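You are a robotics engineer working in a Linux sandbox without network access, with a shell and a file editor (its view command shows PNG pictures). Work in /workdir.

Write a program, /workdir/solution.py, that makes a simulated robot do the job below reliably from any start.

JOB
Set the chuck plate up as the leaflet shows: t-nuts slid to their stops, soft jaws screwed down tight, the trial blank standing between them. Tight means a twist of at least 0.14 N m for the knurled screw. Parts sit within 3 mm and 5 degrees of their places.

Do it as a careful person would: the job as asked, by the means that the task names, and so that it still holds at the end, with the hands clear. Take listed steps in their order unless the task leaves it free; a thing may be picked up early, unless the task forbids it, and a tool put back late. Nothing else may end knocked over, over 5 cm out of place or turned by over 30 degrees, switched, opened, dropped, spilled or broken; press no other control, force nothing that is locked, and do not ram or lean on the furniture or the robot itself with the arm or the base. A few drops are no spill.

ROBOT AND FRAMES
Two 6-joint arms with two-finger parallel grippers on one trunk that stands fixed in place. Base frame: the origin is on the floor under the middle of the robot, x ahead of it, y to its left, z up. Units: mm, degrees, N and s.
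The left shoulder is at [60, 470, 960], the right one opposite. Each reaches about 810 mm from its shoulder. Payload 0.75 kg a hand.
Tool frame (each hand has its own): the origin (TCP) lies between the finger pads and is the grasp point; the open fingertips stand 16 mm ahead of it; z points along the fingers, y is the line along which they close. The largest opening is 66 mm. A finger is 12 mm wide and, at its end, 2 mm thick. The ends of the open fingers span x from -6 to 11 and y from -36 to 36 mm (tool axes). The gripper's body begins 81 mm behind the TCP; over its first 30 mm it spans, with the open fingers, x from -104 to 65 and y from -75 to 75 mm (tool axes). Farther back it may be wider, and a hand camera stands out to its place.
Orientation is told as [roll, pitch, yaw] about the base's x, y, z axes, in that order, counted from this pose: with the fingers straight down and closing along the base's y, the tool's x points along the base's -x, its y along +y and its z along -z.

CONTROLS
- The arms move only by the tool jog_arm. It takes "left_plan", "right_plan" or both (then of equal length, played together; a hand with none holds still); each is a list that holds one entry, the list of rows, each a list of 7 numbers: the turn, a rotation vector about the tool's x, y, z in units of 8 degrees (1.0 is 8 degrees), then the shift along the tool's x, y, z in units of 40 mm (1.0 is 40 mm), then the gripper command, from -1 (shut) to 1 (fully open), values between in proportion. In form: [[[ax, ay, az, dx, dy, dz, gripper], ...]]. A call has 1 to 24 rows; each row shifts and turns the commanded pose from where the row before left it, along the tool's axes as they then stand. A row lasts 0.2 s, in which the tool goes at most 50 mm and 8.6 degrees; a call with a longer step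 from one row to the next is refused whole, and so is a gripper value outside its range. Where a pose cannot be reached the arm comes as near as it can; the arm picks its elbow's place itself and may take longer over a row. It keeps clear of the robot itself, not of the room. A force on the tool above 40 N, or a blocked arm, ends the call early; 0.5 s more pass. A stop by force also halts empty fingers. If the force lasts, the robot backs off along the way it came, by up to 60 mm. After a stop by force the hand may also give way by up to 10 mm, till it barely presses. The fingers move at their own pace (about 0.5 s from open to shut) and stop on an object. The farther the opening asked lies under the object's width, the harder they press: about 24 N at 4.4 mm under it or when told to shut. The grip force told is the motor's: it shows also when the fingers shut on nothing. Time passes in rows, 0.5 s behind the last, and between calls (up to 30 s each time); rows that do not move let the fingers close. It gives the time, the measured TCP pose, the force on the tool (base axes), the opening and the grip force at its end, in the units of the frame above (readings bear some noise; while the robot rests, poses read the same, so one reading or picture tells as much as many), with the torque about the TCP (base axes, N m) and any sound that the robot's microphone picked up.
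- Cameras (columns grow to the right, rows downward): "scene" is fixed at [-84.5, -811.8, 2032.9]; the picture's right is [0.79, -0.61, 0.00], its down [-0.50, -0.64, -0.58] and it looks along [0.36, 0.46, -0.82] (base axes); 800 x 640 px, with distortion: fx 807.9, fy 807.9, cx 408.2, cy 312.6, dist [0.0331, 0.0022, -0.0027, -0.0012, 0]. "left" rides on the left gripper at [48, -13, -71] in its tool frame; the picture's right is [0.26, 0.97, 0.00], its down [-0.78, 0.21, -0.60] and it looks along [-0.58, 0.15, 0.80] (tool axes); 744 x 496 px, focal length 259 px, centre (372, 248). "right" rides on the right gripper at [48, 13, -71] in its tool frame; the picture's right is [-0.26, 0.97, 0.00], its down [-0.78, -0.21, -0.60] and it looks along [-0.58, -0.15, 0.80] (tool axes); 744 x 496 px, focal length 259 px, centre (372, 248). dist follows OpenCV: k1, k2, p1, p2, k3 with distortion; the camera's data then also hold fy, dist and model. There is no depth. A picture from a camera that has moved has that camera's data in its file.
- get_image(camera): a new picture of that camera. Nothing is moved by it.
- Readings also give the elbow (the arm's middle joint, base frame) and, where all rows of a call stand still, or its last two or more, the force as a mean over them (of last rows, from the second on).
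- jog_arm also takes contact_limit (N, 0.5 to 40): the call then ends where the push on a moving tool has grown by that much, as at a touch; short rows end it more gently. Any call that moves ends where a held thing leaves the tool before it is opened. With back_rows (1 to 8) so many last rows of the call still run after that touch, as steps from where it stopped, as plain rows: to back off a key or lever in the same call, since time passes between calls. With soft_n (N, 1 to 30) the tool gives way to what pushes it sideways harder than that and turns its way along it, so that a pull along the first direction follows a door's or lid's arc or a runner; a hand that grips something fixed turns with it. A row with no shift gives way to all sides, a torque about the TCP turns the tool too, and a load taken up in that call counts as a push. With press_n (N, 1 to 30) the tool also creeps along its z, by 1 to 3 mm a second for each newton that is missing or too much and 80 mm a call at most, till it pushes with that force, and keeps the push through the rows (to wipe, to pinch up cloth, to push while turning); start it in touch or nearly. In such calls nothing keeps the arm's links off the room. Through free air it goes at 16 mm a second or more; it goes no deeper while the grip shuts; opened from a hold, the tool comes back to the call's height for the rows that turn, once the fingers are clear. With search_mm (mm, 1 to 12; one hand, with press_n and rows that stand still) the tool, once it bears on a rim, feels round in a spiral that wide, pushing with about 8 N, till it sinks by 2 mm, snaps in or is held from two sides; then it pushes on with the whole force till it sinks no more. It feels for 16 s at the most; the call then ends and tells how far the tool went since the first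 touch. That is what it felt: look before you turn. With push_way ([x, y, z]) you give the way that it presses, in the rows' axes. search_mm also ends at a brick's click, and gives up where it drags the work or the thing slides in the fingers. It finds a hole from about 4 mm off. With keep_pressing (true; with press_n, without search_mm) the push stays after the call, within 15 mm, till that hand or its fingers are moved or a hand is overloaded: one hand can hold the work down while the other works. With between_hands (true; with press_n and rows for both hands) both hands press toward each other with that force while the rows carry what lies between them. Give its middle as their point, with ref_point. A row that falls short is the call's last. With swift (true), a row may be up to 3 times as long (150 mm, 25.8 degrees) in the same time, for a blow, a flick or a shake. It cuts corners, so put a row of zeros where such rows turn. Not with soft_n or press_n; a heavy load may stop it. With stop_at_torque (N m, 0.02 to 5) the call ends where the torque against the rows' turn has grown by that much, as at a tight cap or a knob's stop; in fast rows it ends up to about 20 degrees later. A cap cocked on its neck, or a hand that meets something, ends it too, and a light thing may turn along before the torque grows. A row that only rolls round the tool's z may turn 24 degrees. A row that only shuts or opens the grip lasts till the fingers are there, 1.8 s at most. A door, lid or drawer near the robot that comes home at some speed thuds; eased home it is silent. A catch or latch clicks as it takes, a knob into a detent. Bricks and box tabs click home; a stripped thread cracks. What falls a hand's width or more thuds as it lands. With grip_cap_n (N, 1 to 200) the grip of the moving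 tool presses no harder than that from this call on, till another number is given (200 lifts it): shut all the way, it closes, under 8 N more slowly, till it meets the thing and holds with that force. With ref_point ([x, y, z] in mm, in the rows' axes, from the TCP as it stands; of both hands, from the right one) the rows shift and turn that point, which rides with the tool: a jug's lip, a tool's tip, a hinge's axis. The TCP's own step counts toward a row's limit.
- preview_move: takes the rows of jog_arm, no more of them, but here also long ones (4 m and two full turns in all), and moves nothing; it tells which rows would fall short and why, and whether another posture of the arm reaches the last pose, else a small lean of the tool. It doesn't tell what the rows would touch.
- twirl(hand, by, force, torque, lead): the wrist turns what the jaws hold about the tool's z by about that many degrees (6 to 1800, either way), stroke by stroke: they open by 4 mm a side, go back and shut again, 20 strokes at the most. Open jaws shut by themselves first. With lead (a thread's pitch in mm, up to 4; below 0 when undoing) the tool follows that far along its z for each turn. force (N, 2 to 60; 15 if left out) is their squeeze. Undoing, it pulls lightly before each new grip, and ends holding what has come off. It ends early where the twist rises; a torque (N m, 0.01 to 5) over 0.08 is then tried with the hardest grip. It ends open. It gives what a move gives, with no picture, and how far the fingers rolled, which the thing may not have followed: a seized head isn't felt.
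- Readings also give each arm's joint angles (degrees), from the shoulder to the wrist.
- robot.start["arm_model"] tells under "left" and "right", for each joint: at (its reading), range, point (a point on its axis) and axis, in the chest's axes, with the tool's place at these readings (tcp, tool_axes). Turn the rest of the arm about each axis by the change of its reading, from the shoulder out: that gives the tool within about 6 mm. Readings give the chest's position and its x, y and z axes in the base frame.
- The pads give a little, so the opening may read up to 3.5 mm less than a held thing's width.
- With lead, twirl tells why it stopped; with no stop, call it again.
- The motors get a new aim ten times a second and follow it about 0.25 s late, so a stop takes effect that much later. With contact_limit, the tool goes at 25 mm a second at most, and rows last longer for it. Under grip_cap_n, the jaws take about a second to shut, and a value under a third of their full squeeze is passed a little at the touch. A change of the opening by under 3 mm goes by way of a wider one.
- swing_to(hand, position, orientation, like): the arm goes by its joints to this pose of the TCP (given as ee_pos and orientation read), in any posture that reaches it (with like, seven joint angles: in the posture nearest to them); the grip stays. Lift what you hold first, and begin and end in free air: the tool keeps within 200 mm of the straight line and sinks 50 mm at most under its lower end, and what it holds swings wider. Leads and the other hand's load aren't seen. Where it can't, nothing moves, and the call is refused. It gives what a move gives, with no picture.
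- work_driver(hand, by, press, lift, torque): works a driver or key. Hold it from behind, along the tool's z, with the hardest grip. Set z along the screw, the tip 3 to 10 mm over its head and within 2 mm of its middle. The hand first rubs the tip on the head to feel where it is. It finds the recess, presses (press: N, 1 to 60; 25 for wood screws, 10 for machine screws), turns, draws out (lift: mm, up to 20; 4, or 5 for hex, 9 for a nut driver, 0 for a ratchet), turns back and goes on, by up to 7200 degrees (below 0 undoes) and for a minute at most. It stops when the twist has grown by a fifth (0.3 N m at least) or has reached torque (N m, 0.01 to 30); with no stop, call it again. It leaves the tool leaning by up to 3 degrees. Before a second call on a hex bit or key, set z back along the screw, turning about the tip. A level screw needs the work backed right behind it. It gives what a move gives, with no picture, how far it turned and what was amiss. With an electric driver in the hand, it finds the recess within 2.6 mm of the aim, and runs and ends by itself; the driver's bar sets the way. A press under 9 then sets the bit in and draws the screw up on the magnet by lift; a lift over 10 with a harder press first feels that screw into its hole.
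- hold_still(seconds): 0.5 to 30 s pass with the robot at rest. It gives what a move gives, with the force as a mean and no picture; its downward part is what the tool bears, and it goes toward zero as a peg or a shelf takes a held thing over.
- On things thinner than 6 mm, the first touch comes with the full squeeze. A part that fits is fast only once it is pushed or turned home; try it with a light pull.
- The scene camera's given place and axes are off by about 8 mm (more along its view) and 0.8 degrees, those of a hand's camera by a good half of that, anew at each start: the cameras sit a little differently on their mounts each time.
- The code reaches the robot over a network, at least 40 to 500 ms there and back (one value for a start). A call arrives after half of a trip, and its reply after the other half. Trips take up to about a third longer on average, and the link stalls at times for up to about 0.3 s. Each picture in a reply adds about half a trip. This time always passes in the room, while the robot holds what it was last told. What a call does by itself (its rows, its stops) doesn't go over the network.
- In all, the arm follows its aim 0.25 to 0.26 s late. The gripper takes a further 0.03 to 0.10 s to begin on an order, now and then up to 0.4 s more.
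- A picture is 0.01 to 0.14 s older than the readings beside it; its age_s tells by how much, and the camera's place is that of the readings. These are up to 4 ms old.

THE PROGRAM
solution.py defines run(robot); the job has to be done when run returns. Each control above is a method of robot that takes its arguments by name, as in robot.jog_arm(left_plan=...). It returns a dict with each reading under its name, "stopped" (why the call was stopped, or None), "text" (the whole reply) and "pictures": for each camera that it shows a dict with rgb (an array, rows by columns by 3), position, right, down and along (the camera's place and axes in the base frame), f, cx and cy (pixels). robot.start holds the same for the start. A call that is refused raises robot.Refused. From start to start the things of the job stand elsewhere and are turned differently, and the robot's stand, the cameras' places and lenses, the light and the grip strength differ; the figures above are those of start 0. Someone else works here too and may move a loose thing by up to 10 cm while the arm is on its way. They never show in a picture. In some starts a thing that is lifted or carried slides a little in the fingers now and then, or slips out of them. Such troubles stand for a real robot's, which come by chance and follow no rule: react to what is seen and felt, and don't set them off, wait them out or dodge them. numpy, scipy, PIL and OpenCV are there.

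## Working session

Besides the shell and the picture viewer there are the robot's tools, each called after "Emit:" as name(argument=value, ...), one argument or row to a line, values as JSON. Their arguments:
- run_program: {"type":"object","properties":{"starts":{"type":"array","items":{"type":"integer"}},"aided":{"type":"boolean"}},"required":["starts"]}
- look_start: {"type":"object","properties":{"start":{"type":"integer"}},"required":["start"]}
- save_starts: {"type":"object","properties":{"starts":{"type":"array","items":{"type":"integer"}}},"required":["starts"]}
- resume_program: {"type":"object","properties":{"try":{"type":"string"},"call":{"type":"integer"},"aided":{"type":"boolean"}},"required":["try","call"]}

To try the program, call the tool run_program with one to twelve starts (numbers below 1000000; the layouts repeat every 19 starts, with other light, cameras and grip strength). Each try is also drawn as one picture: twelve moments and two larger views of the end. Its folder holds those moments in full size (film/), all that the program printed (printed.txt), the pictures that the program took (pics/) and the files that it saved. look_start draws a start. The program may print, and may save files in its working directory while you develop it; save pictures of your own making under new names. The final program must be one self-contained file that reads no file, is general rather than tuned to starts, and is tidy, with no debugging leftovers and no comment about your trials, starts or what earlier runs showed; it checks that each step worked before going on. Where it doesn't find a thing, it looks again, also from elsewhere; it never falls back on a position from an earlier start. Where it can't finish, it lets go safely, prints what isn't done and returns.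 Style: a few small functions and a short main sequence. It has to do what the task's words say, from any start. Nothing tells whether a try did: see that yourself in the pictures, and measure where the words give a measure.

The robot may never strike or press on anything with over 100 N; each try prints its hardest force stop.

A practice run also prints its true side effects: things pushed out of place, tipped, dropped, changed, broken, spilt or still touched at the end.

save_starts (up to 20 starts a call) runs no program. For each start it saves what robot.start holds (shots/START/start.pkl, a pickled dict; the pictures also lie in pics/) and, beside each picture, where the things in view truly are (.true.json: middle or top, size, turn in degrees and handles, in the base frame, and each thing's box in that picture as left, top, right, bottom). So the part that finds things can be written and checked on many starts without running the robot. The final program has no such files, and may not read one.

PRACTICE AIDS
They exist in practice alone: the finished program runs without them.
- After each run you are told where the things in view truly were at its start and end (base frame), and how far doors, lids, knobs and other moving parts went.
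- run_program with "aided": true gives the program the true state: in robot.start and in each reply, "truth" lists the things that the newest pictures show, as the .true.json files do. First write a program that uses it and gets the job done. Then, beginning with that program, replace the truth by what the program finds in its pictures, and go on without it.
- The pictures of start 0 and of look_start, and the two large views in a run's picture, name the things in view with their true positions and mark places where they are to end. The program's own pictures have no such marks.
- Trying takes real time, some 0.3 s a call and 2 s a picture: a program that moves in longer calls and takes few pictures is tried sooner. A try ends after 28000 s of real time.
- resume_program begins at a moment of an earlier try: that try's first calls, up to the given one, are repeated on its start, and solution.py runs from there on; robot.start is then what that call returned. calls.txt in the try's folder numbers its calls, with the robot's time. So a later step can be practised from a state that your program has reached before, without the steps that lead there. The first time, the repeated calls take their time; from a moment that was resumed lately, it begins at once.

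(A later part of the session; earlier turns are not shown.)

```bash
cd /workdir; cat src/g_handling* src/g_search*
```

```text
# ---------------------------------------------------------------- handling loose parts

def hand_points(opening):
    """Points on the fingers, the camera and the gripper's body, in the tool frame."""
    return np.vstack([finger_shape(opening).edges[::4, 0], HAND_BODY])


def way_round(bench, start, end, radius):
    """Points from start to end, round the plate at that radius where a straight line would cross it."""
    line, middle = np.linspace(start, end, int(np.linalg.norm(end - start) / 20) + 2), bench.plate.pose[:2, 3]
    a, b = (start - middle) @ (1, 1j), (end - middle) @ (1, 1j)
    nearer = min(abs(a), abs(b), radius)
    if nearer < PLATE_RADIUS - 50 or np.linalg.norm(line - middle, axis=1).min() > nearer - 5:
        return line
    arc = radius * a / abs(a) * np.exp(1j * np.angle(b / a) * np.linspace(0, 1, 25))
    free = [point for point in arc if all(((each - point) / point).real < 0.01 for each in (a, b))] or [arc[12]]
    corners = np.array([a, *free, b])
    run = np.r_[0, np.cumsum(abs(np.diff(corners)))]
    way = np.interp(np.linspace(0, run[-1], int(run[-1] / 20) + 2), run, corners)
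    return middle + np.c_[way.real, way.imag]


def carry(bench, arm, goal):
    """Take the held part to a pose of the tool, low over the mat and no higher than the things on the way demand."""
    arm.resync()
    start, end, kind = arm.q, arm.model.joints_for(goal), arm.thing.kind
    points = np.vstack([hand_points(arm.gap), apply(arm.hold, kind.shape.edges[::3, 0])])
    ends, radius, poses = (arm.pose[:2, 3], goal[:2, 3]), PLATE_RADIUS + kind.radius + 20, []
    way = way_round(bench, *ends, radius) if apart(arm.pose, goal) > 150 else np.linspace(*ends, 6)
    for share, place in zip(np.linspace(0, 1, len(way)), way):
        pose = arm.model.hand(start + share * (end - start))
        pose[:2, 3] = place
        pose[2, 3] += TABLE + 14 - arm.lowest(pose)
        pose = drawn_in(arm, pose)
        while bench.room(apply(pose, points)) < 11:
            pose = drawn_in(arm, shift(z=5) @ pose)
        poses.append(pose)
    heights = maximum_filter1d([pose[2, 3] for pose in poses], 5)
    heights[-1] = max(heights[-1], goal[2, 3])
    poses = [drawn_in(arm, shift(z=height - pose[2, 3]) @ pose) for height, pose in zip(heights, poses)]
    if poses[0][2, 3] > arm.pose[2, 3] + 4:
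        arm.move(poses[0], step=14)
    arm.move(*poses[1:], step=26)
    if poses[-1][2, 3] > goal[2, 3] + 2:
        arm.move(goal, step=14)


def go(bench, arm, goal):
    park(bench.other(arm))
    if arm.thing:
        carry(bench, arm, goal)
    else:
        way = np.linspace(arm.pose[:2, 3], goal[:2, 3], 30)
        tops = [thing.top() for thing in bench.things()
                if np.linalg.norm(way - thing.pose[:2, 3], axis=1).min() < thing.kind.radius + 120]
        arm.travel(goal, max(tops + [RAIL]) + 14)


def grips(thing):
    """Ways to hold a part as it lies, the most upright first: the lean and the tool's pose."""
    floor, frames = thing.bottom(), []
    for rest in thing.rests():
        across = thing.pose[:3, :3] @ rest.pose[1, :3]
        frame = flat(*apply(thing.pose, rest.point), bearing(across) - 90) @ turn(x=np.degrees(np.arcsin(across[2])))
        frames += [frame, frame @ turn(z=180)]
    for lean in sorted(range(-40, 57, 8), key=abs):
        sin, cos = np.sin(np.radians(abs(lean))), np.cos(np.radians(lean))
        depth = min(rest.depth, (frame[2, 3] - floor - 3 - 5 * sin) / cos)
        tool = turn(y=-lean) @ shift(z=-depth) @ DOWN @ inverse(TIPS)
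        yield from ((lean, frame @ tool) for frame in frames)


def opening_for(width):
    return min(width + 16, 66)


def best_grip(bench, arm, thing, suits):
    """The merit and the tool's pose in the part's frame for the best grip that suits what comes next."""
    kind, best = thing.kind, (-np.inf, None)
    points, upright = hand_points(opening_for(thing.rests()[0].width)), thing.pose[2, 2] > 0.9
    for lean, pose in grips(thing):
        merit = (-abs(lean) * upright * (2 + kind.weight) / 24 - (lean < 0)
                 - abs(wrap(bearing(pose[:2, 1]) - 90 - heading_to(arm, pose))) / 120)
        if merit > best[0] and arm.reaches(pose, kind) and arm.reaches(shift(z=30) @ pose, kind):
            merit -= max(arm.overreach(pose, kind) + 22, 0) / 10
            room = min(bench.room(apply(shift(z=lift) @ pose, points), thing) for lift in (0, 15))
            merit += min(room - 7, 0)
            if merit > best[0] and room > 0 and suits(inverse(thing.pose) @ pose):
                best = merit, inverse(thing.pose) @ pose
    return best


def find_again(bench, arm, thing):
    """Measure a loose part in a new picture, wherever it may have been put; gives how far it was off."""
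    view, kind = arm.view(), thing.kind
    others = [each for each in bench.loose if each is not thing]
    found = [pose for pose, score in find_parts(arm.camera, view, kind, thing.pose, 135, kind.hidden)
             if score > 0.66 and apart(pose, bench.plate.pose) > PLATE_RADIUS
             and all(apart(pose, each.pose) > min(20, apart(pose, thing.pose)) for each in others)]
    if not found:
        return None
    before, pose = thing.pose, min(found, key=lambda each: apart(each, thing.pose))
    yaw = yaw_of(before) + (wrap(yaw_of(pose) - yaw_of(before), kind.period) if kind.period else 0)
    thing.pose = flat(*pose[:2, 3], kind.base, yaw)
    track_part(arm, view, thing, thing.pose, kind.hidden)
    _say('found',kind.name,thing.pose[:3,3],'%.1f'%yaw_of(thing.pose),'off %.1f %.1f'%(apart(before, thing.pose),wrap(yaw_of(thing.pose) - yaw_of(before))))
    return apart(before, thing.pose) + abs(wrap(yaw_of(thing.pose) - yaw_of(before))) / 3


def close_in(bench, arm, thing, suits):
    """Bring the open hand over a loose part, measuring it anew; gives the grip to take, if there is one."""
    close = not thing.stands()
    if close and not examine(bench, arm, thing):
        return lose(bench, thing)
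    for _ in range(6):
        grip = best_grip(bench, arm, thing, suits)[1]
        if grip is None:
            break
        hover = shift(z=thing.top() + 10 - (thing.pose @ grip @ TIPS)[2, 3]) @ thing.pose @ grip
        go(bench, arm, drawn_in(arm, hover if close else shift(z=45) @ hover))
        off = find_again(bench, arm, thing) if thing.stands() else 0
        if off is None and not close:
            return lose(bench, thing)
        if close and off is not None and off < 4:
            return grip
        close = off is not None and off < 25
    return None


def lose(bench, thing):
    bench.loose.remove(thing)
    bench.lost.append(thing)


def pick(bench, arm, thing, suits):
    """Grip a loose part in a way that suits; tells whether that worked."""
    arm.grip(66)
    grip = close_in(bench, arm, thing, suits)
    if grip is None:
        return False
    rest = thing.rests()[0]
    arm.grip(opening_for(rest.width))
    arm.settle(shift(z=thing.top() + 4 - (thing.pose @ grip @ TIPS)[2, 3]) @ thing.pose @ grip, 1.2)
    arm.settle(thing.pose @ grip)
    _say('at grip',untwist(inverse(thing.pose @ grip)@arm.pose))
    arm.grip(0)
    bench.left.watched = bench.right.watched = None
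    _say('gap',arm.gap,rest.width)
    if abs(arm.gap - rest.width) > 4:
        release(arm, rest.width)
        return False
    hold = shift(y=-apply(inverse(arm.pose) @ thing.pose, rest.point)[1]) @ inverse(arm.pose) @ thing.pose
    if thing.stands():
        track_part(arm, arm.view(), thing, arm.pose @ hold, thing.kind.hidden)
        hold = inverse(arm.pose) @ thing.pose
    arm.thing, arm.hold, arm.width, arm.watched = thing, hold, arm.gap, None
    bench.loose.remove(thing)
    return True


def release(arm, width):
    """Stop pressing, let go of something that wide and draw the fingers up clear of it."""
    pose = arm.pose
    arm.move(pose)
    arm.thing = None
    arm.grip(opening_for(width))
    arm.move(shift(z=14) @ pose, drawn_in(arm, shift(z=32) @ pose), step=10)


def free_spots(bench, radius, arms, keep_out=()):
    """Places on the mat with room for a part, the handiest for the given arms first."""
    spots = bench.cells()[::3, ::3].reshape(-1, 2)
    room = bench.inset(spots)
    for thing in [*bench.things(), *mouths(bench.plate.pose), *keep_out]:
        room = np.minimum(room, np.linalg.norm(spots - thing.pose[:2, 3], axis=1) - thing.kind.radius)
    away = np.max([np.linalg.norm(spots - arm.shoulder[:2, 3], axis=1) for arm in arms], axis=0)
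    way = np.linalg.norm(spots - arms[0].pose[:2, 3], axis=1)
    order = np.argsort((away - 530).clip(0) + 3 * (radius + 30 - room).clip(0) + way / 10)
    return spots[order][room[order] > radius + 6][:60]


def landing(kind, grip):
    """The best rest in which a part held so can be laid on the mat, and its pose as it is let go.

    Where the hand would touch the mat the part is let go tilted, and drops onto its face by itself.
    """
    options = [(9, 0, 0, kind.rests[-1]._replace(steps=9), None)]
    for index, rest in enumerate(kind.spun_rests):
        tool = rest.pose @ grip
        if abs(tool[2, 1]) > 0.14 or tool[2, 2] > -0.3:
            continue
        for tilt in range(0, min(25, int(420 / apply(rest.pose, kind.middle)[2])), 4):
            pose = kind.laid(tool @ turn(y=-tilt * np.sign(tool[2, 0])) @ inverse(grip)) if tilt else rest.pose
            if above_ground(pose @ grip) > 2.5 and (pose @ grip)[2, 2] < -0.55:
                options.append((rest.steps, tilt, index, rest, pose))
                break
    return min(options)[3:]


def leads_to(kind, steps):
    """The test for grips with which a part can be laid down at most so many regrips from standing."""
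    return lambda grip: landing(kind, grip)[0].steps <= steps


def choose_spot(bench, arm, suits, keep_out):
    """Poses for the held part, as it is let go and as it comes to lie, from which the left hand can take it on."""
    kind, grip = arm.thing.kind, inverse(arm.hold)
    rest, let_go = landing(kind, grip)
    if let_go is None:
        rest, let_go = Thing(kind, arm.pose @ arm.hold).rests()[0], kind.laid(arm.pose @ arm.hold)
    onward = leads_to(kind, rest.steps - 1) if rest.steps else suits
    points, unturned = hand_points(opening_for(arm.width)), bearing(arm.pose[:2, 1]) - bearing((let_go @ grip)[:2, 1])
    for x, y in free_spots(bench, kind.radius + 10 * rest.steps, (arm, bench.left), keep_out):
        best = -4.5, None
        for yaw in sorted(range(-180, 180, 20), key=abs):
            spot = flat(x, y, TABLE, unturned + yaw)
            tool = spot @ let_go @ grip
            if (best[0] < -2.2 and arm.reaches(tool) and arm.reaches(shift(z=30) @ tool)
                    and bench.room(apply(tool, points)) > 8):
                merit = best_grip(bench, bench.left, Thing(kind, spot @ rest.pose), onward)[0]
                best = (merit, spot) if merit > best[0] + 0.2 else best
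        if best[1] is not None:
            return best[1] @ let_go, best[1] @ rest.pose
    raise Trouble(f"there is no place to put the {kind.name}")


def put_down(bench, arm, suits, keep_out=()):
    """Lay the held part on a free place of the mat, upright if the grip allows it."""
    thing = arm.thing
    for _ in range(4):
        pose, thing.pose = choose_spot(bench, arm, suits, keep_out)
        go(bench, arm, drawn_in(arm, shift(z=30) @ pose @ inverse(arm.hold)))
        seen, bare = bench.mat_in(arm.view(), arm.camera)
        taken = seen & ~bare & bench.within(thing.middle(), thing.kind.radius + 5)
        _say('spot',thing.pose[:3,3],thing.pose[2,:3],pose[2,:3],taken.sum())
        if taken.sum() < 25:
            break
        bench.blocks.append(Thing(BLOCK, shift(*thing.middle()[:2, 3], TABLE)))
    tool = pose @ inverse(arm.hold)
    arm.move(shift(z=8) @ tool, step=16)
    arm.move(shift(z=-4) @ tool, step=3)
    _say('down',(arm.pose@arm.hold)[:3,3]-pose[:3,3])
    release(arm, arm.width)
    bench.loose.append(thing)


def shove_ways(bench, thing):
    """The directions in which a part can be pushed 45 mm on, first those that leave it where it can be gripped."""
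    points, options = apply(thing.pose, thing.kind.shape.edges[::3, 0]) + (0, 0, 3), []
    tight, pose = min(bench.room(points, thing), 3), thing.pose
    for way in layer(circle(1, 18), 0):
        rooms = [bench.room(points + way * step, thing) for step in (10, 25, 45)]
        thing.pose = shift(*45 * way) @ pose
        if min(rooms) > tight - 4 and bench.inset(thing.middle()[:2, 3]) > 35:
            merit = max(best_grip(bench, arm, thing, leads_to(thing.kind, 2))[0] for arm in (bench.left, bench.right))
            options.append((rooms[-1] + 3 * max(merit, -10) - apart(thing.pose, bench.left.shoulder) / 10, way))
        thing.pose = pose
    return [way for _, way in sorted(options, key=lambda option: -option[0])]


def shove_start(bench, arm, thing, way):
    """The tool's pose from which the fingertips can push a part along a direction, if there is one."""
    points, middle = apply(thing.pose, thing.kind.shape.edges[::3, 0]), thing.middle()[:3, 3]
    rear, fingers = middle + way * ((points - middle) @ way).min(), hand_points(10)
    for aside, (angle, lean, gap) in itertools.product((0, 5, -5), ((0, 12, 15), (90, 24, 20), (-90, 24, 20))):
        behind = rear - gap * way + aside * np.cross(way, (0, 0, 1))
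        for flip in 0, 1:
            start = tool_pose(*behind[:2], thing.bottom() + 6, bearing(way) + angle + 180 * flip, lean * (1 - 2 * flip))
            poses = [shift(z=45) @ start] + [shift(*way * step) @ start for step in (0, 20, 40, 55)]
            if all(map(arm.reaches, poses)) and min(bench.room(apply(pose, fingers), thing) for pose in poses) > 1:
                return start
    return None


def shove(bench, thing):
    """Push a part that leaves the fingers no room out into the open."""
    for way, arm in itertools.product(shove_ways(bench, thing), (bench.left, bench.right)):
        start = shove_start(bench, arm, thing, way)
        if start is not None:
            break
    else:
        lose(bench, thing)
        raise Trouble(f"the {thing.kind.name} lies where the fingers cannot get at it")
    _say('SHOVE',thing.middle()[:3,3],way)
    arm.grip(10)
    go(bench, arm, drawn_in(arm, shift(z=thing.top() + 10 - (start @ TIPS)[2, 3]) @ start))
    arm.settle(start, 2)
    thing.pose = shift(*45 * way) @ thing.pose
    arm.move(shift(*55 * way) @ start, step=5)
    arm.move(shift(*45 * way) @ start, drawn_in(arm, shift(*45 * way + (0, 0, 45)) @ start), step=10)
    arm.grip(66)
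    if not examine(bench, arm, thing):
        lose(bench, thing)


def relay(bench, thing, suits, keep_out=()):
    """Move a loose part to where the left hand can take it as needed; a fallen one is turned up on the way."""
    steps = thing.rests()[0].steps
    for test in leads_to(thing.kind, max(steps - 1, 0)), leads_to(thing.kind, 2):
        left, right = (best_grip(bench, arm, thing, test)[0] for arm in (bench.left, bench.right))
        if max(left, right) > -np.inf:
            arm = bench.left if left + 1 > right else bench.right
            if pick(bench, arm, thing, test):
                put_down(bench, arm, suits, keep_out)
            return
    shove(bench, thing)


def fetch(bench, kind, suits):
    """Get a part of a kind into the left hand, a fallen one before the others."""
    arm = bench.left
    for _ in range(10):
        bench.check_time()
        find_lost(bench)
        things = [thing for thing in bench.loose if thing.kind is kind]
        things = [thing for thing in things if not thing.stands() or in_front([thing], bench.plate.pose)] or things
        if not things:
            search_table(bench, kind)
            continue
        merits = [-np.inf if thing.rests()[0].steps else best_grip(bench, arm, thing, suits)[0] for thing in things]
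        if max(merits) < -6:
            relay(bench, min(things, key=lambda thing: apart(thing.pose, arm.shoulder)), suits)
        elif pick(bench, arm, things[np.argmax(merits)], suits):
            return
    raise Trouble(f"no {kind.name} could be taken up")


# ---------------------------------------------------------------- searching for fallen parts

def snapshot(bench, arm, view, q):
    """A view that knows what may hide a fallen part, and its camera's pose."""
    camera = arm.camera_at(q)
    view.screens = [(thing.kind.shape, inverse(camera) @ thing.pose) for thing in bench.things()
                    if thing.kind is not BLOCK]
    view.up = camera[2, :3]
    return view, camera


def lying_places(bench, view, camera, around, radius):
    """Points near a pose, on the mat or on the plate, where the picture shows more than bare mat."""
    ticks = np.arange(-radius, radius, 3.0)
    grid = np.dstack(np.meshgrid(ticks, ticks)).reshape(-1, 2) + around[:2, 3]
    grid = grid[bench.inset(grid) > 0]
    places, mat = [], view.mat
    for height in TABLE, FACE, RAIL, RAIL + JAW.height:
        points = layer(grid, height)
        if height > TABLE:
            points = points[np.linalg.norm(grid - bench.plate.pose[:2, 3], axis=1) < PLATE_RADIUS + 5]
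            points = points[bench.distances(points - (0, 0, 3)) < 8]
        cols, rows = view.pixels(apply(inverse(camera), points + (0, 0, 9))).astype(int).T
        pixels = rows.clip(0, mat.shape[0] - 1), cols.clip(0, mat.shape[1] - 1)
        points = points[view.clear[pixels] > mat[pixels]]
        places.append(points[bench.distances(points + (0, 0, 9)) > 3])
    return np.vstack(places)


def sunken_poses(bench, kind):
    """Poses in which a part sits in a hole or a slot."""
    if kind is NUT:
        return [bench.slot(number, radius) for number in range(3) for radius in np.arange(SEAT, MOUTH, 5)]
    seats = [seat(bench, kind, number) for number in range(3) if (kind, number) not in bench.fitted]
    if kind is SCREW:
        seats += [shift(z=THREAD) @ pose for pose in seats]
        seats += [shift(z=SCREW.base - TABLE) @ block.pose for block in bench.blocks]
    return seats


def rough_poses(bench, view, camera, kind, around, radius):
    """Poses near a given one in which the part's outline lies best on the picture's edges."""
    places, maps, eye = lying_places(bench, view, camera, around, radius), view.edge_maps(), inverse(camera)
    tiles, found = np.unique((places - around[:3, 3] + 30) // (60, 60, 10), axis=0, return_inverse=True)[1].ravel(), []
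    for tile, rest in itertools.product(np.unique(tiles), kind.rests):
        points = places[tiles == tile]
        middle = points.mean(0)
        offsets = (points - middle) @ eye[:3, :3].T
        for yaw in range(0, max(kind.period, 1) if abs(rest.pose[2, 2]) > 0.9 else 360, 10):
            pose = turn(z=yaw) @ rest.pose
            scores = view.outline_scores(maps, kind.shape, eye @ shift(*middle) @ pose, offsets)
            found.append((scores.max(), shift(*points[scores.argmax()]) @ pose))
    found.sort(key=lambda each: -each[0])
    sunken = [pose for pose in sunken_poses(bench, kind) if apart(pose, around) < radius]
    return [pose for _, pose in found[:40]] + sunken


def hole_shows(view, kind, pose):
    """How clearly the hole in a part's top is seen, from 0 to 1; 1 where it cannot be seen."""
    inside, around = (apply(pose, layer(circle(r, 12), kind.height)) for r in (kind.hole / 2, kind.hole + 1.8))
    if not kind.hole or unit(inside[0]) @ pose[:3, 2] > -0.3 or not view.shows(inside).all():
        return 1.0
    inside, around = (np.median(view.sample(view.grey, view.pixels(points)[None])) for points in (inside, around))
    return np.clip((around - inside) / 0.2, 0, 1)


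def tone_fits(view, kind, pose):
    """Whether the picture is as dark as the part, or as bright, where the part would be."""
    inside = apply(pose, (kind.shape.corners + kind.middle) / 2)
    inside = inside[view.shows(inside)]
    if not len(inside):
        return True
    tone = np.median(view.sample(view.grey, view.pixels(inside)[None])) - view.mat_tone
    return tone < -0.1 if kind in (NUT, SCREW) else tone > -0.55


def refine(shots, kind, pose):
    """The pose that best fits all the pictures, and how well; the plain mat gives fewer false fits than the plate."""
    middle, on_mat = Thing(kind, pose).middle(), Thing(kind, pose).bottom() < TABLE + 2
    state, spread = np.zeros(6), np.diag((4, 4, 1.5, 3, 3, 8) if on_mat else (4, 4, 5, 10, 10, 8)) ** 2.0

    def placed(x):
        return middle @ twist(x) @ inverse(middle) @ pose
    for view, camera in shots:
        state, spread, score = fit_shape(view, kind.shape, lambda x: inverse(camera) @ placed(x), state, spread,
                                         reaches=(7, 5, 3, 2, 2))
        if score < 0.5 - 0.1 * on_mat or not tone_fits(view, kind, inverse(camera) @ placed(state)):
            return pose, 0.0
    pose, scores, shares = placed(state), [], []
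    for view, camera in shots:
        seen, score = fit_pose(view, kind.shape, inverse(camera) @ pose, (1.5, 1.5, 1.5, 0.7, 0.7, 0.7),
                               reaches=(5, 3, 2, 2))
        scores.append(score * (0.7 + 0.3 * hole_shows(view, kind, seen)))
        shares.append(view.shows(apply(seen, view.outline(kind.shape, seen)[0])).mean())
    if on_mat or Thing(kind, pose).bottom() < TABLE:
        pose = shift(z=TABLE - Thing(kind, pose).bottom()) @ pose
    return pose, np.mean(scores) * min(1, 0.55 + max(shares)) + 0.1 * on_mat


def likely_poses(bench, shots, kind, around, radius):
    """Scores and poses, the best first, of a part that lies near a pose and is not yet entered."""
    found = [refine(shots, kind, pose) for pose in rough_poses(bench, *shots[0], kind, around, radius)]
    others = [thing for thing in bench.things() if thing.kind is kind or thing in bench.loose]
    found = [(score, pose) for pose, score in found
             if score > 0.55 and bench.distances(apply(pose, (kind.shape.corners + kind.middle) / 2), others).min() > 1]
    return sorted(found, key=lambda each: -each[0])


def look_down(bench, arm, place, turn_by, back, height):
    """A view from that far behind a place, with the fingertips at that height or over what stands near."""
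    height = max([height] + [thing.top() + 15 for thing in bench.things() if apart(thing.pose, place) < 140])
    pose = flat(*place[:2, 3], 0, heading_to(arm, place) + turn_by) @ tool_pose(-back, 0, height, 0)
    go(bench, arm, drawn_in(arm, pose))
    return arm.view()


def examine(bench, arm, thing):
    """Find out from two sides how a loose part lies; tells whether it is there."""
    middle = thing.middle()
    views = [(look_down(bench, arm, middle, side, 10, thing.top() + 40), arm.q) for side in (-45, 45)]
    bench.loose.remove(thing)
    found = likely_poses(bench, [snapshot(bench, arm, *each) for each in views], thing.kind, middle, 27)
    bench.loose.append(thing)
    _say('EXAMINE',thing.kind.name,[('%.2f'%s,Thing(thing.kind,p).middle()[:3,3].round(),p[2,:3].round(1)) for s,p in found[:1]+[f for f in found if f[1][2,:3]@found[0][1][2,:3]<.8][:1]],[(t['centre'],t['tilt']) for t in _R.truth if t['name'].endswith(thing.kind.name) and np.hypot(*(t['centre'][:2]-middle[:2,3]))<50])
    if not found or found[0][0] < 0.65:
        return False
    thing.pose = found[0][1]
    if thing.stands():
        thing.pose = flat(*thing.pose[:2, 3], thing.kind.base, yaw_of(thing.pose))
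    return True


def hunt(bench, arm, kind, shot, around, radius):
    """Examine the places where a snapshot seems to show a fallen part, and enter it if it is there."""
    bench.check_time()
    tried = []
    for score, pose in likely_poses(bench, [shot], kind, around, radius):
        thing = Thing(kind, pose)
        if score > 0.68 and len(tried) < 2 and all(apart(thing.middle(), each) > 25 for each in tried):
            _say('HUNT %.2f'%score,thing.middle()[:3,3],pose[2,:3])
            tried.append(thing.middle())
            bench.loose.append(thing)
            if examine(bench, arm, thing):
                return
            bench.loose.remove(thing)


def find_lost(bench):
    """Look for the parts that are not where they were thought to be, round where they were last."""
    while bench.lost:
        thing = bench.lost.pop()
        arm = min(bench.left, bench.right, key=lambda each: apart(thing.pose, each.shoulder) - 80 * each.side)
        arm.grip(66)
        for turn_by, back in (0, 30), (55, 80), (-55, 80), (0, -70):
            if bench.lacks(thing.kind):
                view = look_down(bench, arm, thing.pose, turn_by, back, 890)
                read_shots(bench, arm, [(view, arm.q)])
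            if bench.lacks(thing.kind):
                hunt(bench, arm, thing.kind, snapshot(bench, arm, view, arm.q), thing.pose, 150)


def search_table(bench, kind):
    """Survey half of the table again, for a part of a kind that stands or lies anywhere."""
    arm = min(bench.left, bench.right, key=lambda each: each.surveys)
    for view, q in survey(bench, arm):
        if bench.lacks(kind):
            shot = snapshot(bench, arm, view, q)
            hunt(bench, arm, kind, shot, shot[1] @ shift(0, -30, 260), 240)
```

```bash
cd /workdir; cat src/d_arm.py src/f_bench.py
```

```text
# ---------------------------------------------------------------- arms

class Calibration:
    """Kalman filter for what an arm's readings miss, fed by its camera.

    The state: joint offsets, the stand's pose, sag, the camera's mount, a small rest that holds
    only near the last look, and the place and yaw of the thing that is being looked at.
    """
    JOINTS, STAND, SAG, MOUNT, REST, THING = (slice(*ends) for ends in
                                              ((0, 6), (6, 12), (12, 15), (15, 21), (21, 27), (27, 30)))
    SIGMAS = np.array([1, 1, 1, 3, 2, 6, 4, 4, 5, 0.6, 0.6, 0.1, 0.6, 0.8, 0.8,
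                       5, 5, 5, 0.4, 0.4, 0.4, 0.5, 0.5, 0.4, 0.12, 0.12, 0.1, 30, 30, 15])

    def __init__(self, shoulder, mount):
        self.shoulder, self.nominal_mount = shoulder, mount
        self.state, self.spread = np.zeros(len(self.SIGMAS)), np.diag(self.SIGMAS ** 2)

    def hand(self, q, state=None):
        state = self.state if state is None else state
        upper, fore, hand = np.sin(np.radians([q[1] + 11, q[1] + q[2], q[1] + q[2] + q[4]]))
        levers = 0.6 * (upper + fore) + 0.12 * hand - 1, fore + 0.2 * hand - 1, hand
        q = q + state[self.JOINTS]
        q[[1, 2, 4]] += state[self.SAG] * levers
        return self.shoulder @ twist(state[self.STAND]) @ forward(q) @ twist(state[self.REST])

    def mount(self, state=None):
        return self.nominal_mount @ twist((self.state if state is None else state)[self.MOUNT])

    def joints_for(self, pose):
        tool = inverse(self.shoulder) @ pose
        for _ in range(4):
            q = joints(tool)
            tool = forward(q) @ inverse(self.hand(q)) @ pose
        return joints(tool)

    def fade(self, part, keep):
        """Keep only that share of a part of the state."""
        factor = np.ones(len(self.state))
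        factor[part] = keep
        self.state = self.state * factor
        self.spread = self.spread * np.outer(factor, factor) + np.diag((1 - factor ** 2) * self.SIGMAS ** 2)


class Arm:
    """One arm with its fingers and its camera; poses are true poses of the tool."""

    def __init__(self, robot, name):
        self.robot, self.name, self.side = robot, name, 1 if name == "left" else -1
        self.shoulder = shift(60, 470 * self.side, 960)
        self.read(robot.start)
        self.aim, self.in_step = forward(self.q), False
        mount = inverse(self.shoulder @ self.aim) @ camera_pose(robot.start["pictures"][name])
        self.model = Calibration(self.shoulder, mount)
        self.opening = 66.0
        self.leads = np.zeros(6)            # which way each joint moved last
        self.slack = np.zeros((6, 3))       # learnt extra lead of the aim, by joint and way
        self.looked_from, self.watched = self.q, None
        self.knows_fingers, self.surveys = False, 0
        self.thing, self.hold = None, None  # what the hand holds, and its pose in the tool frame
        self.width = 0.0                    # the fingers' gap on it

    def read(self, reply):
        tool = shift(*reply[self.name + "_ee_pos"])
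        tool[:3, :3] = Rotation.from_euler("xyz", reply[self.name + "_orientation"], degrees=True).as_matrix()
        self.q = joints(inverse(self.shoulder) @ tool @ DOWN)
        self.gap, self.reply = reply[self.name + "_finger_gap"], reply
        self.force, self.torque = np.array(reply[self.name + "_wrist_force"]), reply[self.name + "_torque"][2]

    def resync(self):
        """Rows only change the commanded pose; where it is not known, set it anew. For free air."""
        if not self.in_step:
            position, orientation, like = (list(self.reply[f"{self.name}_{key}"])
                                           for key in ("ee_pos", "orientation", "joint angles"))
            self.read(self.reply)
            self.aim, self.in_step = forward(self.q), True
            with contextlib.suppress(self.robot.Refused):
                self.read(self.robot.swing_to(hand=self.name, position=position, orientation=orientation, like=like))

    @property
    def pose(self):
        return self.model.hand(self.q)

    @property
    def camera(self):
        return self.camera_at(self.q)

    def camera_at(self, q):
        return self.model.hand(q) @ self.model.mount()

    def overreach(self, pose, kind=None):
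        """How far the wrist would be beyond its comfortable reach at a pose, with a part of that kind."""
        q = joints(inverse(self.shoulder) @ pose)
        wrist = wrist_of(forward(q) @ inverse(self.model.hand(q)) @ pose)
        weight = kind.weight if kind else self.thing.kind.weight if self.thing else 0
        return max(np.linalg.norm(wrist), np.hypot(*wrist[:2]) + 18 * (weight - 2)) - REACH

    def cramped(self, pose):
        return np.linalg.norm(wrist_of(pose) - self.shoulder[:3, 3]) < NEAREST

    def reaches(self, pose, kind=None):
        if above_ground(pose) < TABLE + 2 or near_stand(pose) or self.cramped(pose) or self.overreach(pose, kind) > 0:
            return False
        q = self.model.joints_for(pose)
        return q[1] < 66 and abs(q[3]) < 80 and 20 < q[4] < 120 and abs(q[5]) < 168

    def lead(self, q):
        """How far the aim must lie from the joint angles q for friction and weight."""
        reach = np.hypot(*wrist_of(forward(q))[:2])
        load = give(q, (0, 0, -self.thing.kind.weight)) if self.thing else np.zeros(6)
        band = np.array([0.15, 0.0017 * reach, 0.44, 0.05, 0.17, 0.12]) + 0.4 * abs(load)
        sag = np.array([0, 0.0027 * reach - 0.1, 0.36, 0, 0.12, 0]) + load
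        return band * self.leads - sag + self.slack[range(6), self.leads.astype(int)]

    def send(self, aims, **options):
        """Run the aim through these poses."""
        rows = []
        for aim in aims:
            step = untwist(inverse(self.aim) @ aim)
            if np.allclose(step[:5], 0):
                step[:5], parts = 0, int(abs(step[5]) / 23.5) + 1
            else:
                parts = int(max(np.linalg.norm(step[:3]) / 49, np.linalg.norm(step[3:]) / 8.5)) + 1
            for k in range(parts):
                ahead = apply(turn(*-step[3:] * k / parts), step[:3])
                rows.append(np.r_[step[3:] / 8 / parts, ahead / 40 / parts, self.opening / 33 - 1].tolist())
            self.aim = aim
        for first in range(0, len(rows), 24):
            try:
                self.read(self.robot.jog_arm(**{self.name + "_plan": [rows[first:first + 24]]}, **options))
                why = self.reply["stopped"] or next((key for key in self.reply if "out of reach" in key), None)
            except self.robot.Refused as refusal:
                why = str(refusal)
            if why:
                self.aim, self.in_step = forward(self.q), False
            if why or self.has_lost():
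                raise Stopped(f"the {self.name} arm: {why or 'the part left the fingers'}")

    def has_lost(self):
        return self.thing is not None and self.gap < self.width - 5

    def move(self, *goals, step=32.0, force=None):
        """Go through the goals in straight lines, by about step mm a row, against what needs that force."""
        start, last, aims = self.q, self.q, []
        for goal in goals:
            end = self.model.joints_for(goal)
            a, b = forward(start), forward(end)
            rows = int(max(np.linalg.norm((b - a)[:3, 3]), 4.5 * abs(end - start)[3:].max()) / step) + 1
            easing = [1 - 0.3 / rows] if goal is goals[-1] else []
            for share in np.r_[np.arange(1, rows) / rows, easing, 1]:
                tool = forward(start + share * (end - start))
                tool[:3, 3] = (a + share * (b - a))[:3, 3]
                q = joints(tool)
                moves = abs(q - last) > 0.03
                self.leads = np.where(moves, np.sign(q - last), self.leads)
                last = np.where(moves, q, last)
                aims.append(forward(q + self.lead(q) + (0 if force is None else give(q, force))))
            start = end
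        self.send(aims)

    def roll(self, angle, step=23.0, **options):
        """Turn the tool about its own axis; positive is clockwise from above."""
        rows, self.leads[5] = int(abs(angle) / step) + 1, np.sign(angle)
        self.send([self.aim @ turn(z=angle * (row + 1) / rows) for row in range(rows)], **options)

    def settle(self, goal, within=0.9):
        """Go to a nearby goal in free air and correct what friction leaves."""
        for _ in range(6):
            self.move(goal, step=12)
            lacking = (joints(self.aim) - self.q - self.lead(self.q)).clip(-0.5, 0.5)
            self.slack += 0.15 * lacking[:, None]
            self.slack[range(6), self.leads.astype(int)] += 0.25 * lacking
            miss = (self.pose @ TIPS - goal @ TIPS)[:3, 3]
            if np.linalg.norm(miss * (1, 1, 0.5)) < within:
                return

    def lowest(self, pose):
        """Height of the lowest point of the hand and what it holds, at a pose."""
        held = apply(pose @ self.hold, self.thing.kind.shape.corners)[:, 2].min() if self.thing else np.inf
        return min(above_ground(pose), held)

    def travel(self, goal, above=845.0):
        """Go to a pose, passing over everything lower than the given height."""
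        start, stops = self.pose, []
        if apart(start, goal) > 8 or np.linalg.norm(untwist(inverse(start) @ goal)[3:]) > 10:
            stops = [drawn_in(self, shift(z=above - self.lowest(pose)) @ pose)
                     for pose in (start, goal) if self.lowest(pose) < above - 3]
        self.resync()
        for pose in stops + [goal]:
            self.move(pose)

    def grip(self, opening):
        if opening != self.opening:
            self.opening = opening
            self.send([self.aim] * 2)

    def look(self):
        picture = self.robot.get_image(camera=self.name)["pictures"][self.name]
        self.q = joints(inverse(self.shoulder) @ camera_pose(picture) @ inverse(self.model.nominal_mount))
        self.model.fade(Calibration.REST, np.exp(-0.02 - np.linalg.norm(self.q - self.looked_from) / 30))
        self.looked_from = self.q
        return View(picture)

    def view(self):
        """A new picture with the fingers and what they hold ruled out; checks how that is held."""
        view, tool = self.look(), inverse(self.model.mount())
        view.cover(finger_shape(self.gap), tool)
        if self.thing:
            self.measure_hold(view)
            view.cover(self.thing.kind.shape, tool @ self.hold)
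        return view

    def measure_hold(self, view):
        """Follow a held part that has slid between the pads."""
        tool, shape = inverse(self.model.mount()), self.thing.kind.shape

        def fit(sigmas, reaches):
            return fit_shape(view, shape, lambda x: tool @ twist(x) @ self.hold, np.zeros(6),
                             np.diag(np.square(sigmas)), reaches=reaches)
        still, _, score = fit((0.3, 0.2, 0.3, 0.3, 0.5, 0.3), (3, 2, 2))
        slid, _, better = fit((4, 0.3, 4, 0.5, 6, 0.5), (16, 10, 6, 4, 2, 2))
        _say('hold',self.thing.kind.name,still,'%.2f'%score,slid,'%.2f'%better)
        self.hold = twist(slid if better > score + 0.08 else still) @ self.hold

    def find_fingers(self, view):
        """Work out where the camera sits from the outline of the fingers."""
        model, reaches = self.model, (28, 28, 20, 20, 12, 12, 8, 8, 6, 4, 2, 8, 8, 6, 6, 4, 2, 2)
        for aside in (0, 0, 0), *np.eye(3) * 5, *np.eye(3) * -5:
            guess = model.state.copy()
            guess[Calibration.MOUNT][:3] = aside
            state, spread, score = fit_shape(view, finger_shape(self.gap), lambda x: inverse(model.mount(x)),
                                             model.state, model.spread, guess, reaches, above=-28)
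            if score > 0.85:
                model.state, model.spread, self.knows_fingers = state, spread, True
                return

    def expect(self, thing):
        """Take a thing's pose as known, so that looking at it ties this arm's frame to the other's."""
        part = Calibration.THING
        self.model.fade(part, 0)
        self.model.state[part] = *thing.pose[:2, 3], yaw_of(thing.pose)
        self.model.spread[part, part] = np.diag([2, 2, 0.5]) ** 2
        self.watched = thing

    def track(self, thing, rough, fit):
        """Refine a thing's rough pose and, if it has not moved since the last look, the calibration.

        fit(place, prior, spread, guess) measures the picture and gives a state, its spread and a score.
        """
        model, part = self.model, Calibration.THING
        seen = np.r_[rough[:2, 3], yaw_of(rough)]
        prior, spread, guess = model.state.copy(), model.spread, model.state.copy()
        guess[part] = seen[0], seen[1], prior[part][2] + wrap(seen[2] - prior[part][2])

        def place(x):
            return inverse(model.hand(self.q, x) @ model.mount(x)) @ flat(*x[part][:2], rough[2, 3], x[part][2])

        model.fade(part, 0)
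        model.state, model.spread, score = fit(place, guess, model.spread, guess)
        if thing is self.watched:
            state, after, tied_score = fit(place, prior, spread, guess)
            _say('track %.2f %.2f %.1f'%(score,tied_score,(state - prior) @ np.linalg.solve(spread, state - prior)))
            if tied_score > score - 0.1 and (state - prior) @ np.linalg.solve(spread, state - prior) < 12:
                model.state, model.spread = state, after
        self.watched = thing
        thing.pose = flat(*model.state[part][:2], rough[2, 3], model.state[part][2])
        return score


# ---------------------------------------------------------------- the bench

def tool_pose(x, y, z, heading, lean=0.0):
    """Tool pose with the fingertips at a point, leaning them towards the heading."""
    return flat(x, y, z, heading) @ turn(y=-lean) @ DOWN @ inverse(TIPS)


def drawn_in(arm, pose):
    """The pose, moved towards the shoulder or away from the robot as far as the arm needs it."""
    inward = 4 * unit((arm.shoulder - pose)[:2, 3])
    for _ in range(80):
        if near_stand(pose):
            pose = shift(4) @ pose
        elif arm.cramped(pose):
            pose = shift(*-inward) @ pose
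        elif arm.overreach(pose) > 0:
            pose = shift(*inward) @ pose
        else:
            break
    return pose


def heading_to(arm, pose):
    return bearing((pose - arm.shoulder)[:2, 3])


def mouths(plate):
    """The room that the nuts need in front of the slots of the plate at a pose."""
    return [Thing(BLOCK, plate @ turn(z=120 * number) @ shift(MOUTH - 6)) for number in range(3)]


class Bench:
    """What is known of the table: the mat, the plate, the loose parts and the fitted ones."""
    CELL, CELLS = 4.0, 351

    def __init__(self, robot):
        self.left, self.right = Arm(robot, "left"), Arm(robot, "right")
        self.middle = shift(500, 0, TABLE)
        self.mat, self.edges = np.zeros((self.CELLS, self.CELLS), bool), None
        self.plate, self.back = None, np.inf
        self.loose, self.lost, self.fitted, self.blocks = [], [], {}, []

    def other(self, arm):
        return self.right if arm is self.left else self.left

    def slot(self, number, radius=SEAT, height=FACE):
        return self.plate.pose @ turn(z=120 * number) @ shift(radius, 0, height - FACE)

    def things(self):
        return [self.plate, *self.loose, *self.fitted.values(), *self.blocks]

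    def distances(self, points, things=None):
        """How far each point is from the things on the table, or from the given ones, up to 30 mm."""
        least = np.full(len(points), 30.0)
        for thing in self.things() if things is None else things:
            local = apply(inverse(thing.pose), points)
            near = np.linalg.norm(local, axis=1) < np.hypot(thing.kind.radius, thing.kind.height) + 30
            for body in thing.kind.shape.solids if near.any() else ():
                outside = (local[near] @ body.equations[:, :3].T + body.equations[:, 3]).max(1)
                least[near] = np.minimum(least[near], outside)
        return least

    def room(self, points, apart_from=None):
        return self.distances(points, [thing for thing in self.things() if thing is not apart_from]).min()

    def inset(self, points):
        """How far each point lies inside the outline of the free mat."""
        if self.edges is None:
            self.edges = ConvexHull(self.cells()[cv2.erode(np.uint8(self.mat), np.ones((5, 5))) > 0]).equations
        inside = -(points[..., :2] @ self.edges[:, :2].T + self.edges[:, 2]).max(-1)
        return np.minimum(inside, self.back - points[..., 0])

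    def cells(self):
        ticks = (np.arange(self.CELLS) - self.CELLS // 2) * self.CELL
        return np.dstack(np.meshgrid(ticks, ticks)) + self.middle[:2, 3]

    def within(self, pose, radius):
        return np.linalg.norm(self.cells() - pose[:2, 3], axis=2) < radius

    def mat_in(self, view, camera):
        """Which cells of the table a view shows, and which of those as bare mat."""
        grid, pixels = view.plane(inverse(camera) @ self.middle, self.CELL * (self.CELLS // 2), self.CELL)
        seen = (view.sample(view.clear, pixels) > 0) & self.within(camera, 1.6 * (camera[2, 3] - TABLE))
        seen &= apply(inverse(camera) @ self.middle, grid)[..., 2] > 1
        return seen, seen & (view.sample(view.mat, pixels) > 0)

    def lacks(self, kind):
        return sum(thing.kind is kind for thing in self.things()) < kind.count

    def check_time(self):
        if max(self.left.reply["time"], self.right.reply["time"]) > PATIENCE:
            raise OutOfTime("it takes too long")

    def note(self, kind, pose):
        """Enter a loose part, unless it is known."""
        if self.lacks(kind) and not any(apart(pose, thing.middle()) < 22 for thing in self.loose):
            self.loose.append(Thing(kind, flat(*pose[:2, 3], kind.base, yaw_of(pose))))
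            if kind is SCREW:
                self.blocks.append(Thing(BLOCK, shift(*pose[:2, 3], TABLE)))


def park(arm):
    pose = tool_pose(300, 420 * arm.side, 960, 0)
    if apart(arm.pose, pose) > 30:
        arm.travel(pose)


def scan(arm, turn_by=0.0):
    """Pictures of the arm's half of the table, with the joint angles they were taken at."""
    shots = []
    arm.grip(66)
    for x, y in ((240, 390), (340, 390), (440, 390), (540, 390), (540, 130), (440, 130), (340, 130), (240, 130)):
        pose = tool_pose(x, (y - 25) * arm.side + 40 + 3 * turn_by, 930, turn_by, 5)
        arm.travel(drawn_in(arm, pose))
        view = arm.look()
        if not arm.knows_fingers:
            arm.find_fingers(view)
        shots.append((view, arm.q))
    if not arm.knows_fingers:
        raise Trouble(f"the {arm.name} camera does not show its fingers")
    for view, _ in shots:
        view.cover(finger_shape(66), inverse(arm.model.mount()))
    return shots


def plate_candidates(bench, arm, shots):
    """Places where the pictures show a disc of the plate's size on the mat, the likeliest first."""
    seen, mat = (sum(part.astype(np.float32) for part in parts)
                 for parts in zip(*(bench.mat_in(view, arm.camera_at(q)) for view, q in shots)))
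    distance = np.hypot(*np.mgrid[-40:41, -40:41]) * bench.CELL
    disc, ring = np.float32(distance < 95), np.float32((distance > 130) & (distance < 160))
    bare, seen = mat / np.maximum(seen, 1), np.float32(seen > 0)
    score = (cv2.filter2D(bare, -1, ring) / np.maximum(cv2.filter2D(seen, -1, ring), ring.sum() / 2)
             + cv2.filter2D(seen - bare, -1, disc) / np.maximum(cv2.filter2D(seen, -1, disc), disc.sum() / 2))
    peaks = (score == cv2.dilate(score, np.ones((31, 31)))) & (score > 1.3)
    return bench.cells()[peaks][np.argsort(-score[peaks])][:3]


def study_plate(bench, arm, views, limit=15):
    """Look at the plate from several sides (heading, lean, height); gives how many looks found it."""
    found = 0
    for heading, lean, height in views:
        heading += heading_to(arm, bench.plate.pose)
        back = (height - FACE) * np.tan(np.radians(lean + 12))
        arm.travel(drawn_in(arm, flat(*bench.plate.pose[:2, 3], 0, heading) @ tool_pose(-back, 0, height, 0, lean)))
        found += track_plate(arm, arm.view(), bench.plate, 15 if found else limit)
    return found


def find_plate(bench, shots):
    for x, y in plate_candidates(bench, bench.left, shots):
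        bench.plate = Thing(PLATE, flat(x, y, FACE, 0))
        if study_plate(bench, bench.left, ((0, 0, 875), (55, 12, 865), (-55, -10, 865), (0, 18, 850)), 60) >= 2:
            bench.back = bench.plate.pose[0, 3] + DEPTH
            return
    bench.plate = None
    raise Trouble("the plate was not found")


def read_shots(bench, arm, shots):
    """Enter the bare mat and the loose parts that the pictures show."""
    found = []
    for view, q in shots:
        camera = arm.camera_at(q)
        seen, bare = bench.mat_in(view, camera)
        bench.mat, bench.edges = bench.mat | bare, None
        below = apply(camera, (0, -30, 260))
        for kind in filter(bench.lacks, (NUT, JAW, SCREW, BLANK)):
            for pose, score in find_parts(camera, view, kind, shift(*below[:2], kind.base), 240, kind.hidden):
                near = seen & bench.within(pose, 80)
                on_mat = near.any() and bare[near].mean() > 0.25 and pose[0, 3] < bench.back
                if score > 0.7 and on_mat and apart(pose, bench.plate.pose) > PLATE_RADIUS:
                    found.append((score - apart(pose, camera) / 2000, kind, pose))
    for _, kind, pose in sorted(found, key=lambda each: -each[0]):
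        bench.note(kind, pose)


def survey(bench, arm):
    """Look over the arm's half of the table; each survey looks from other places than the last."""
    bench.check_time()
    park(bench.other(arm))
    shots = scan(arm, (0, 25, -25)[arm.surveys % 3])
    arm.surveys += 1
    if bench.plate is None:
        find_plate(bench, shots)
    elif arm is bench.right and arm.surveys == 1:
        known = bench.plate.pose
        arm.expect(bench.plate)
        study_plate(bench, arm, ((0, 10, 860), (45, 0, 870), (-30, 20, 850)), 50)
        bench.plate.pose = known
    read_shots(bench, arm, shots)
    return shots
```

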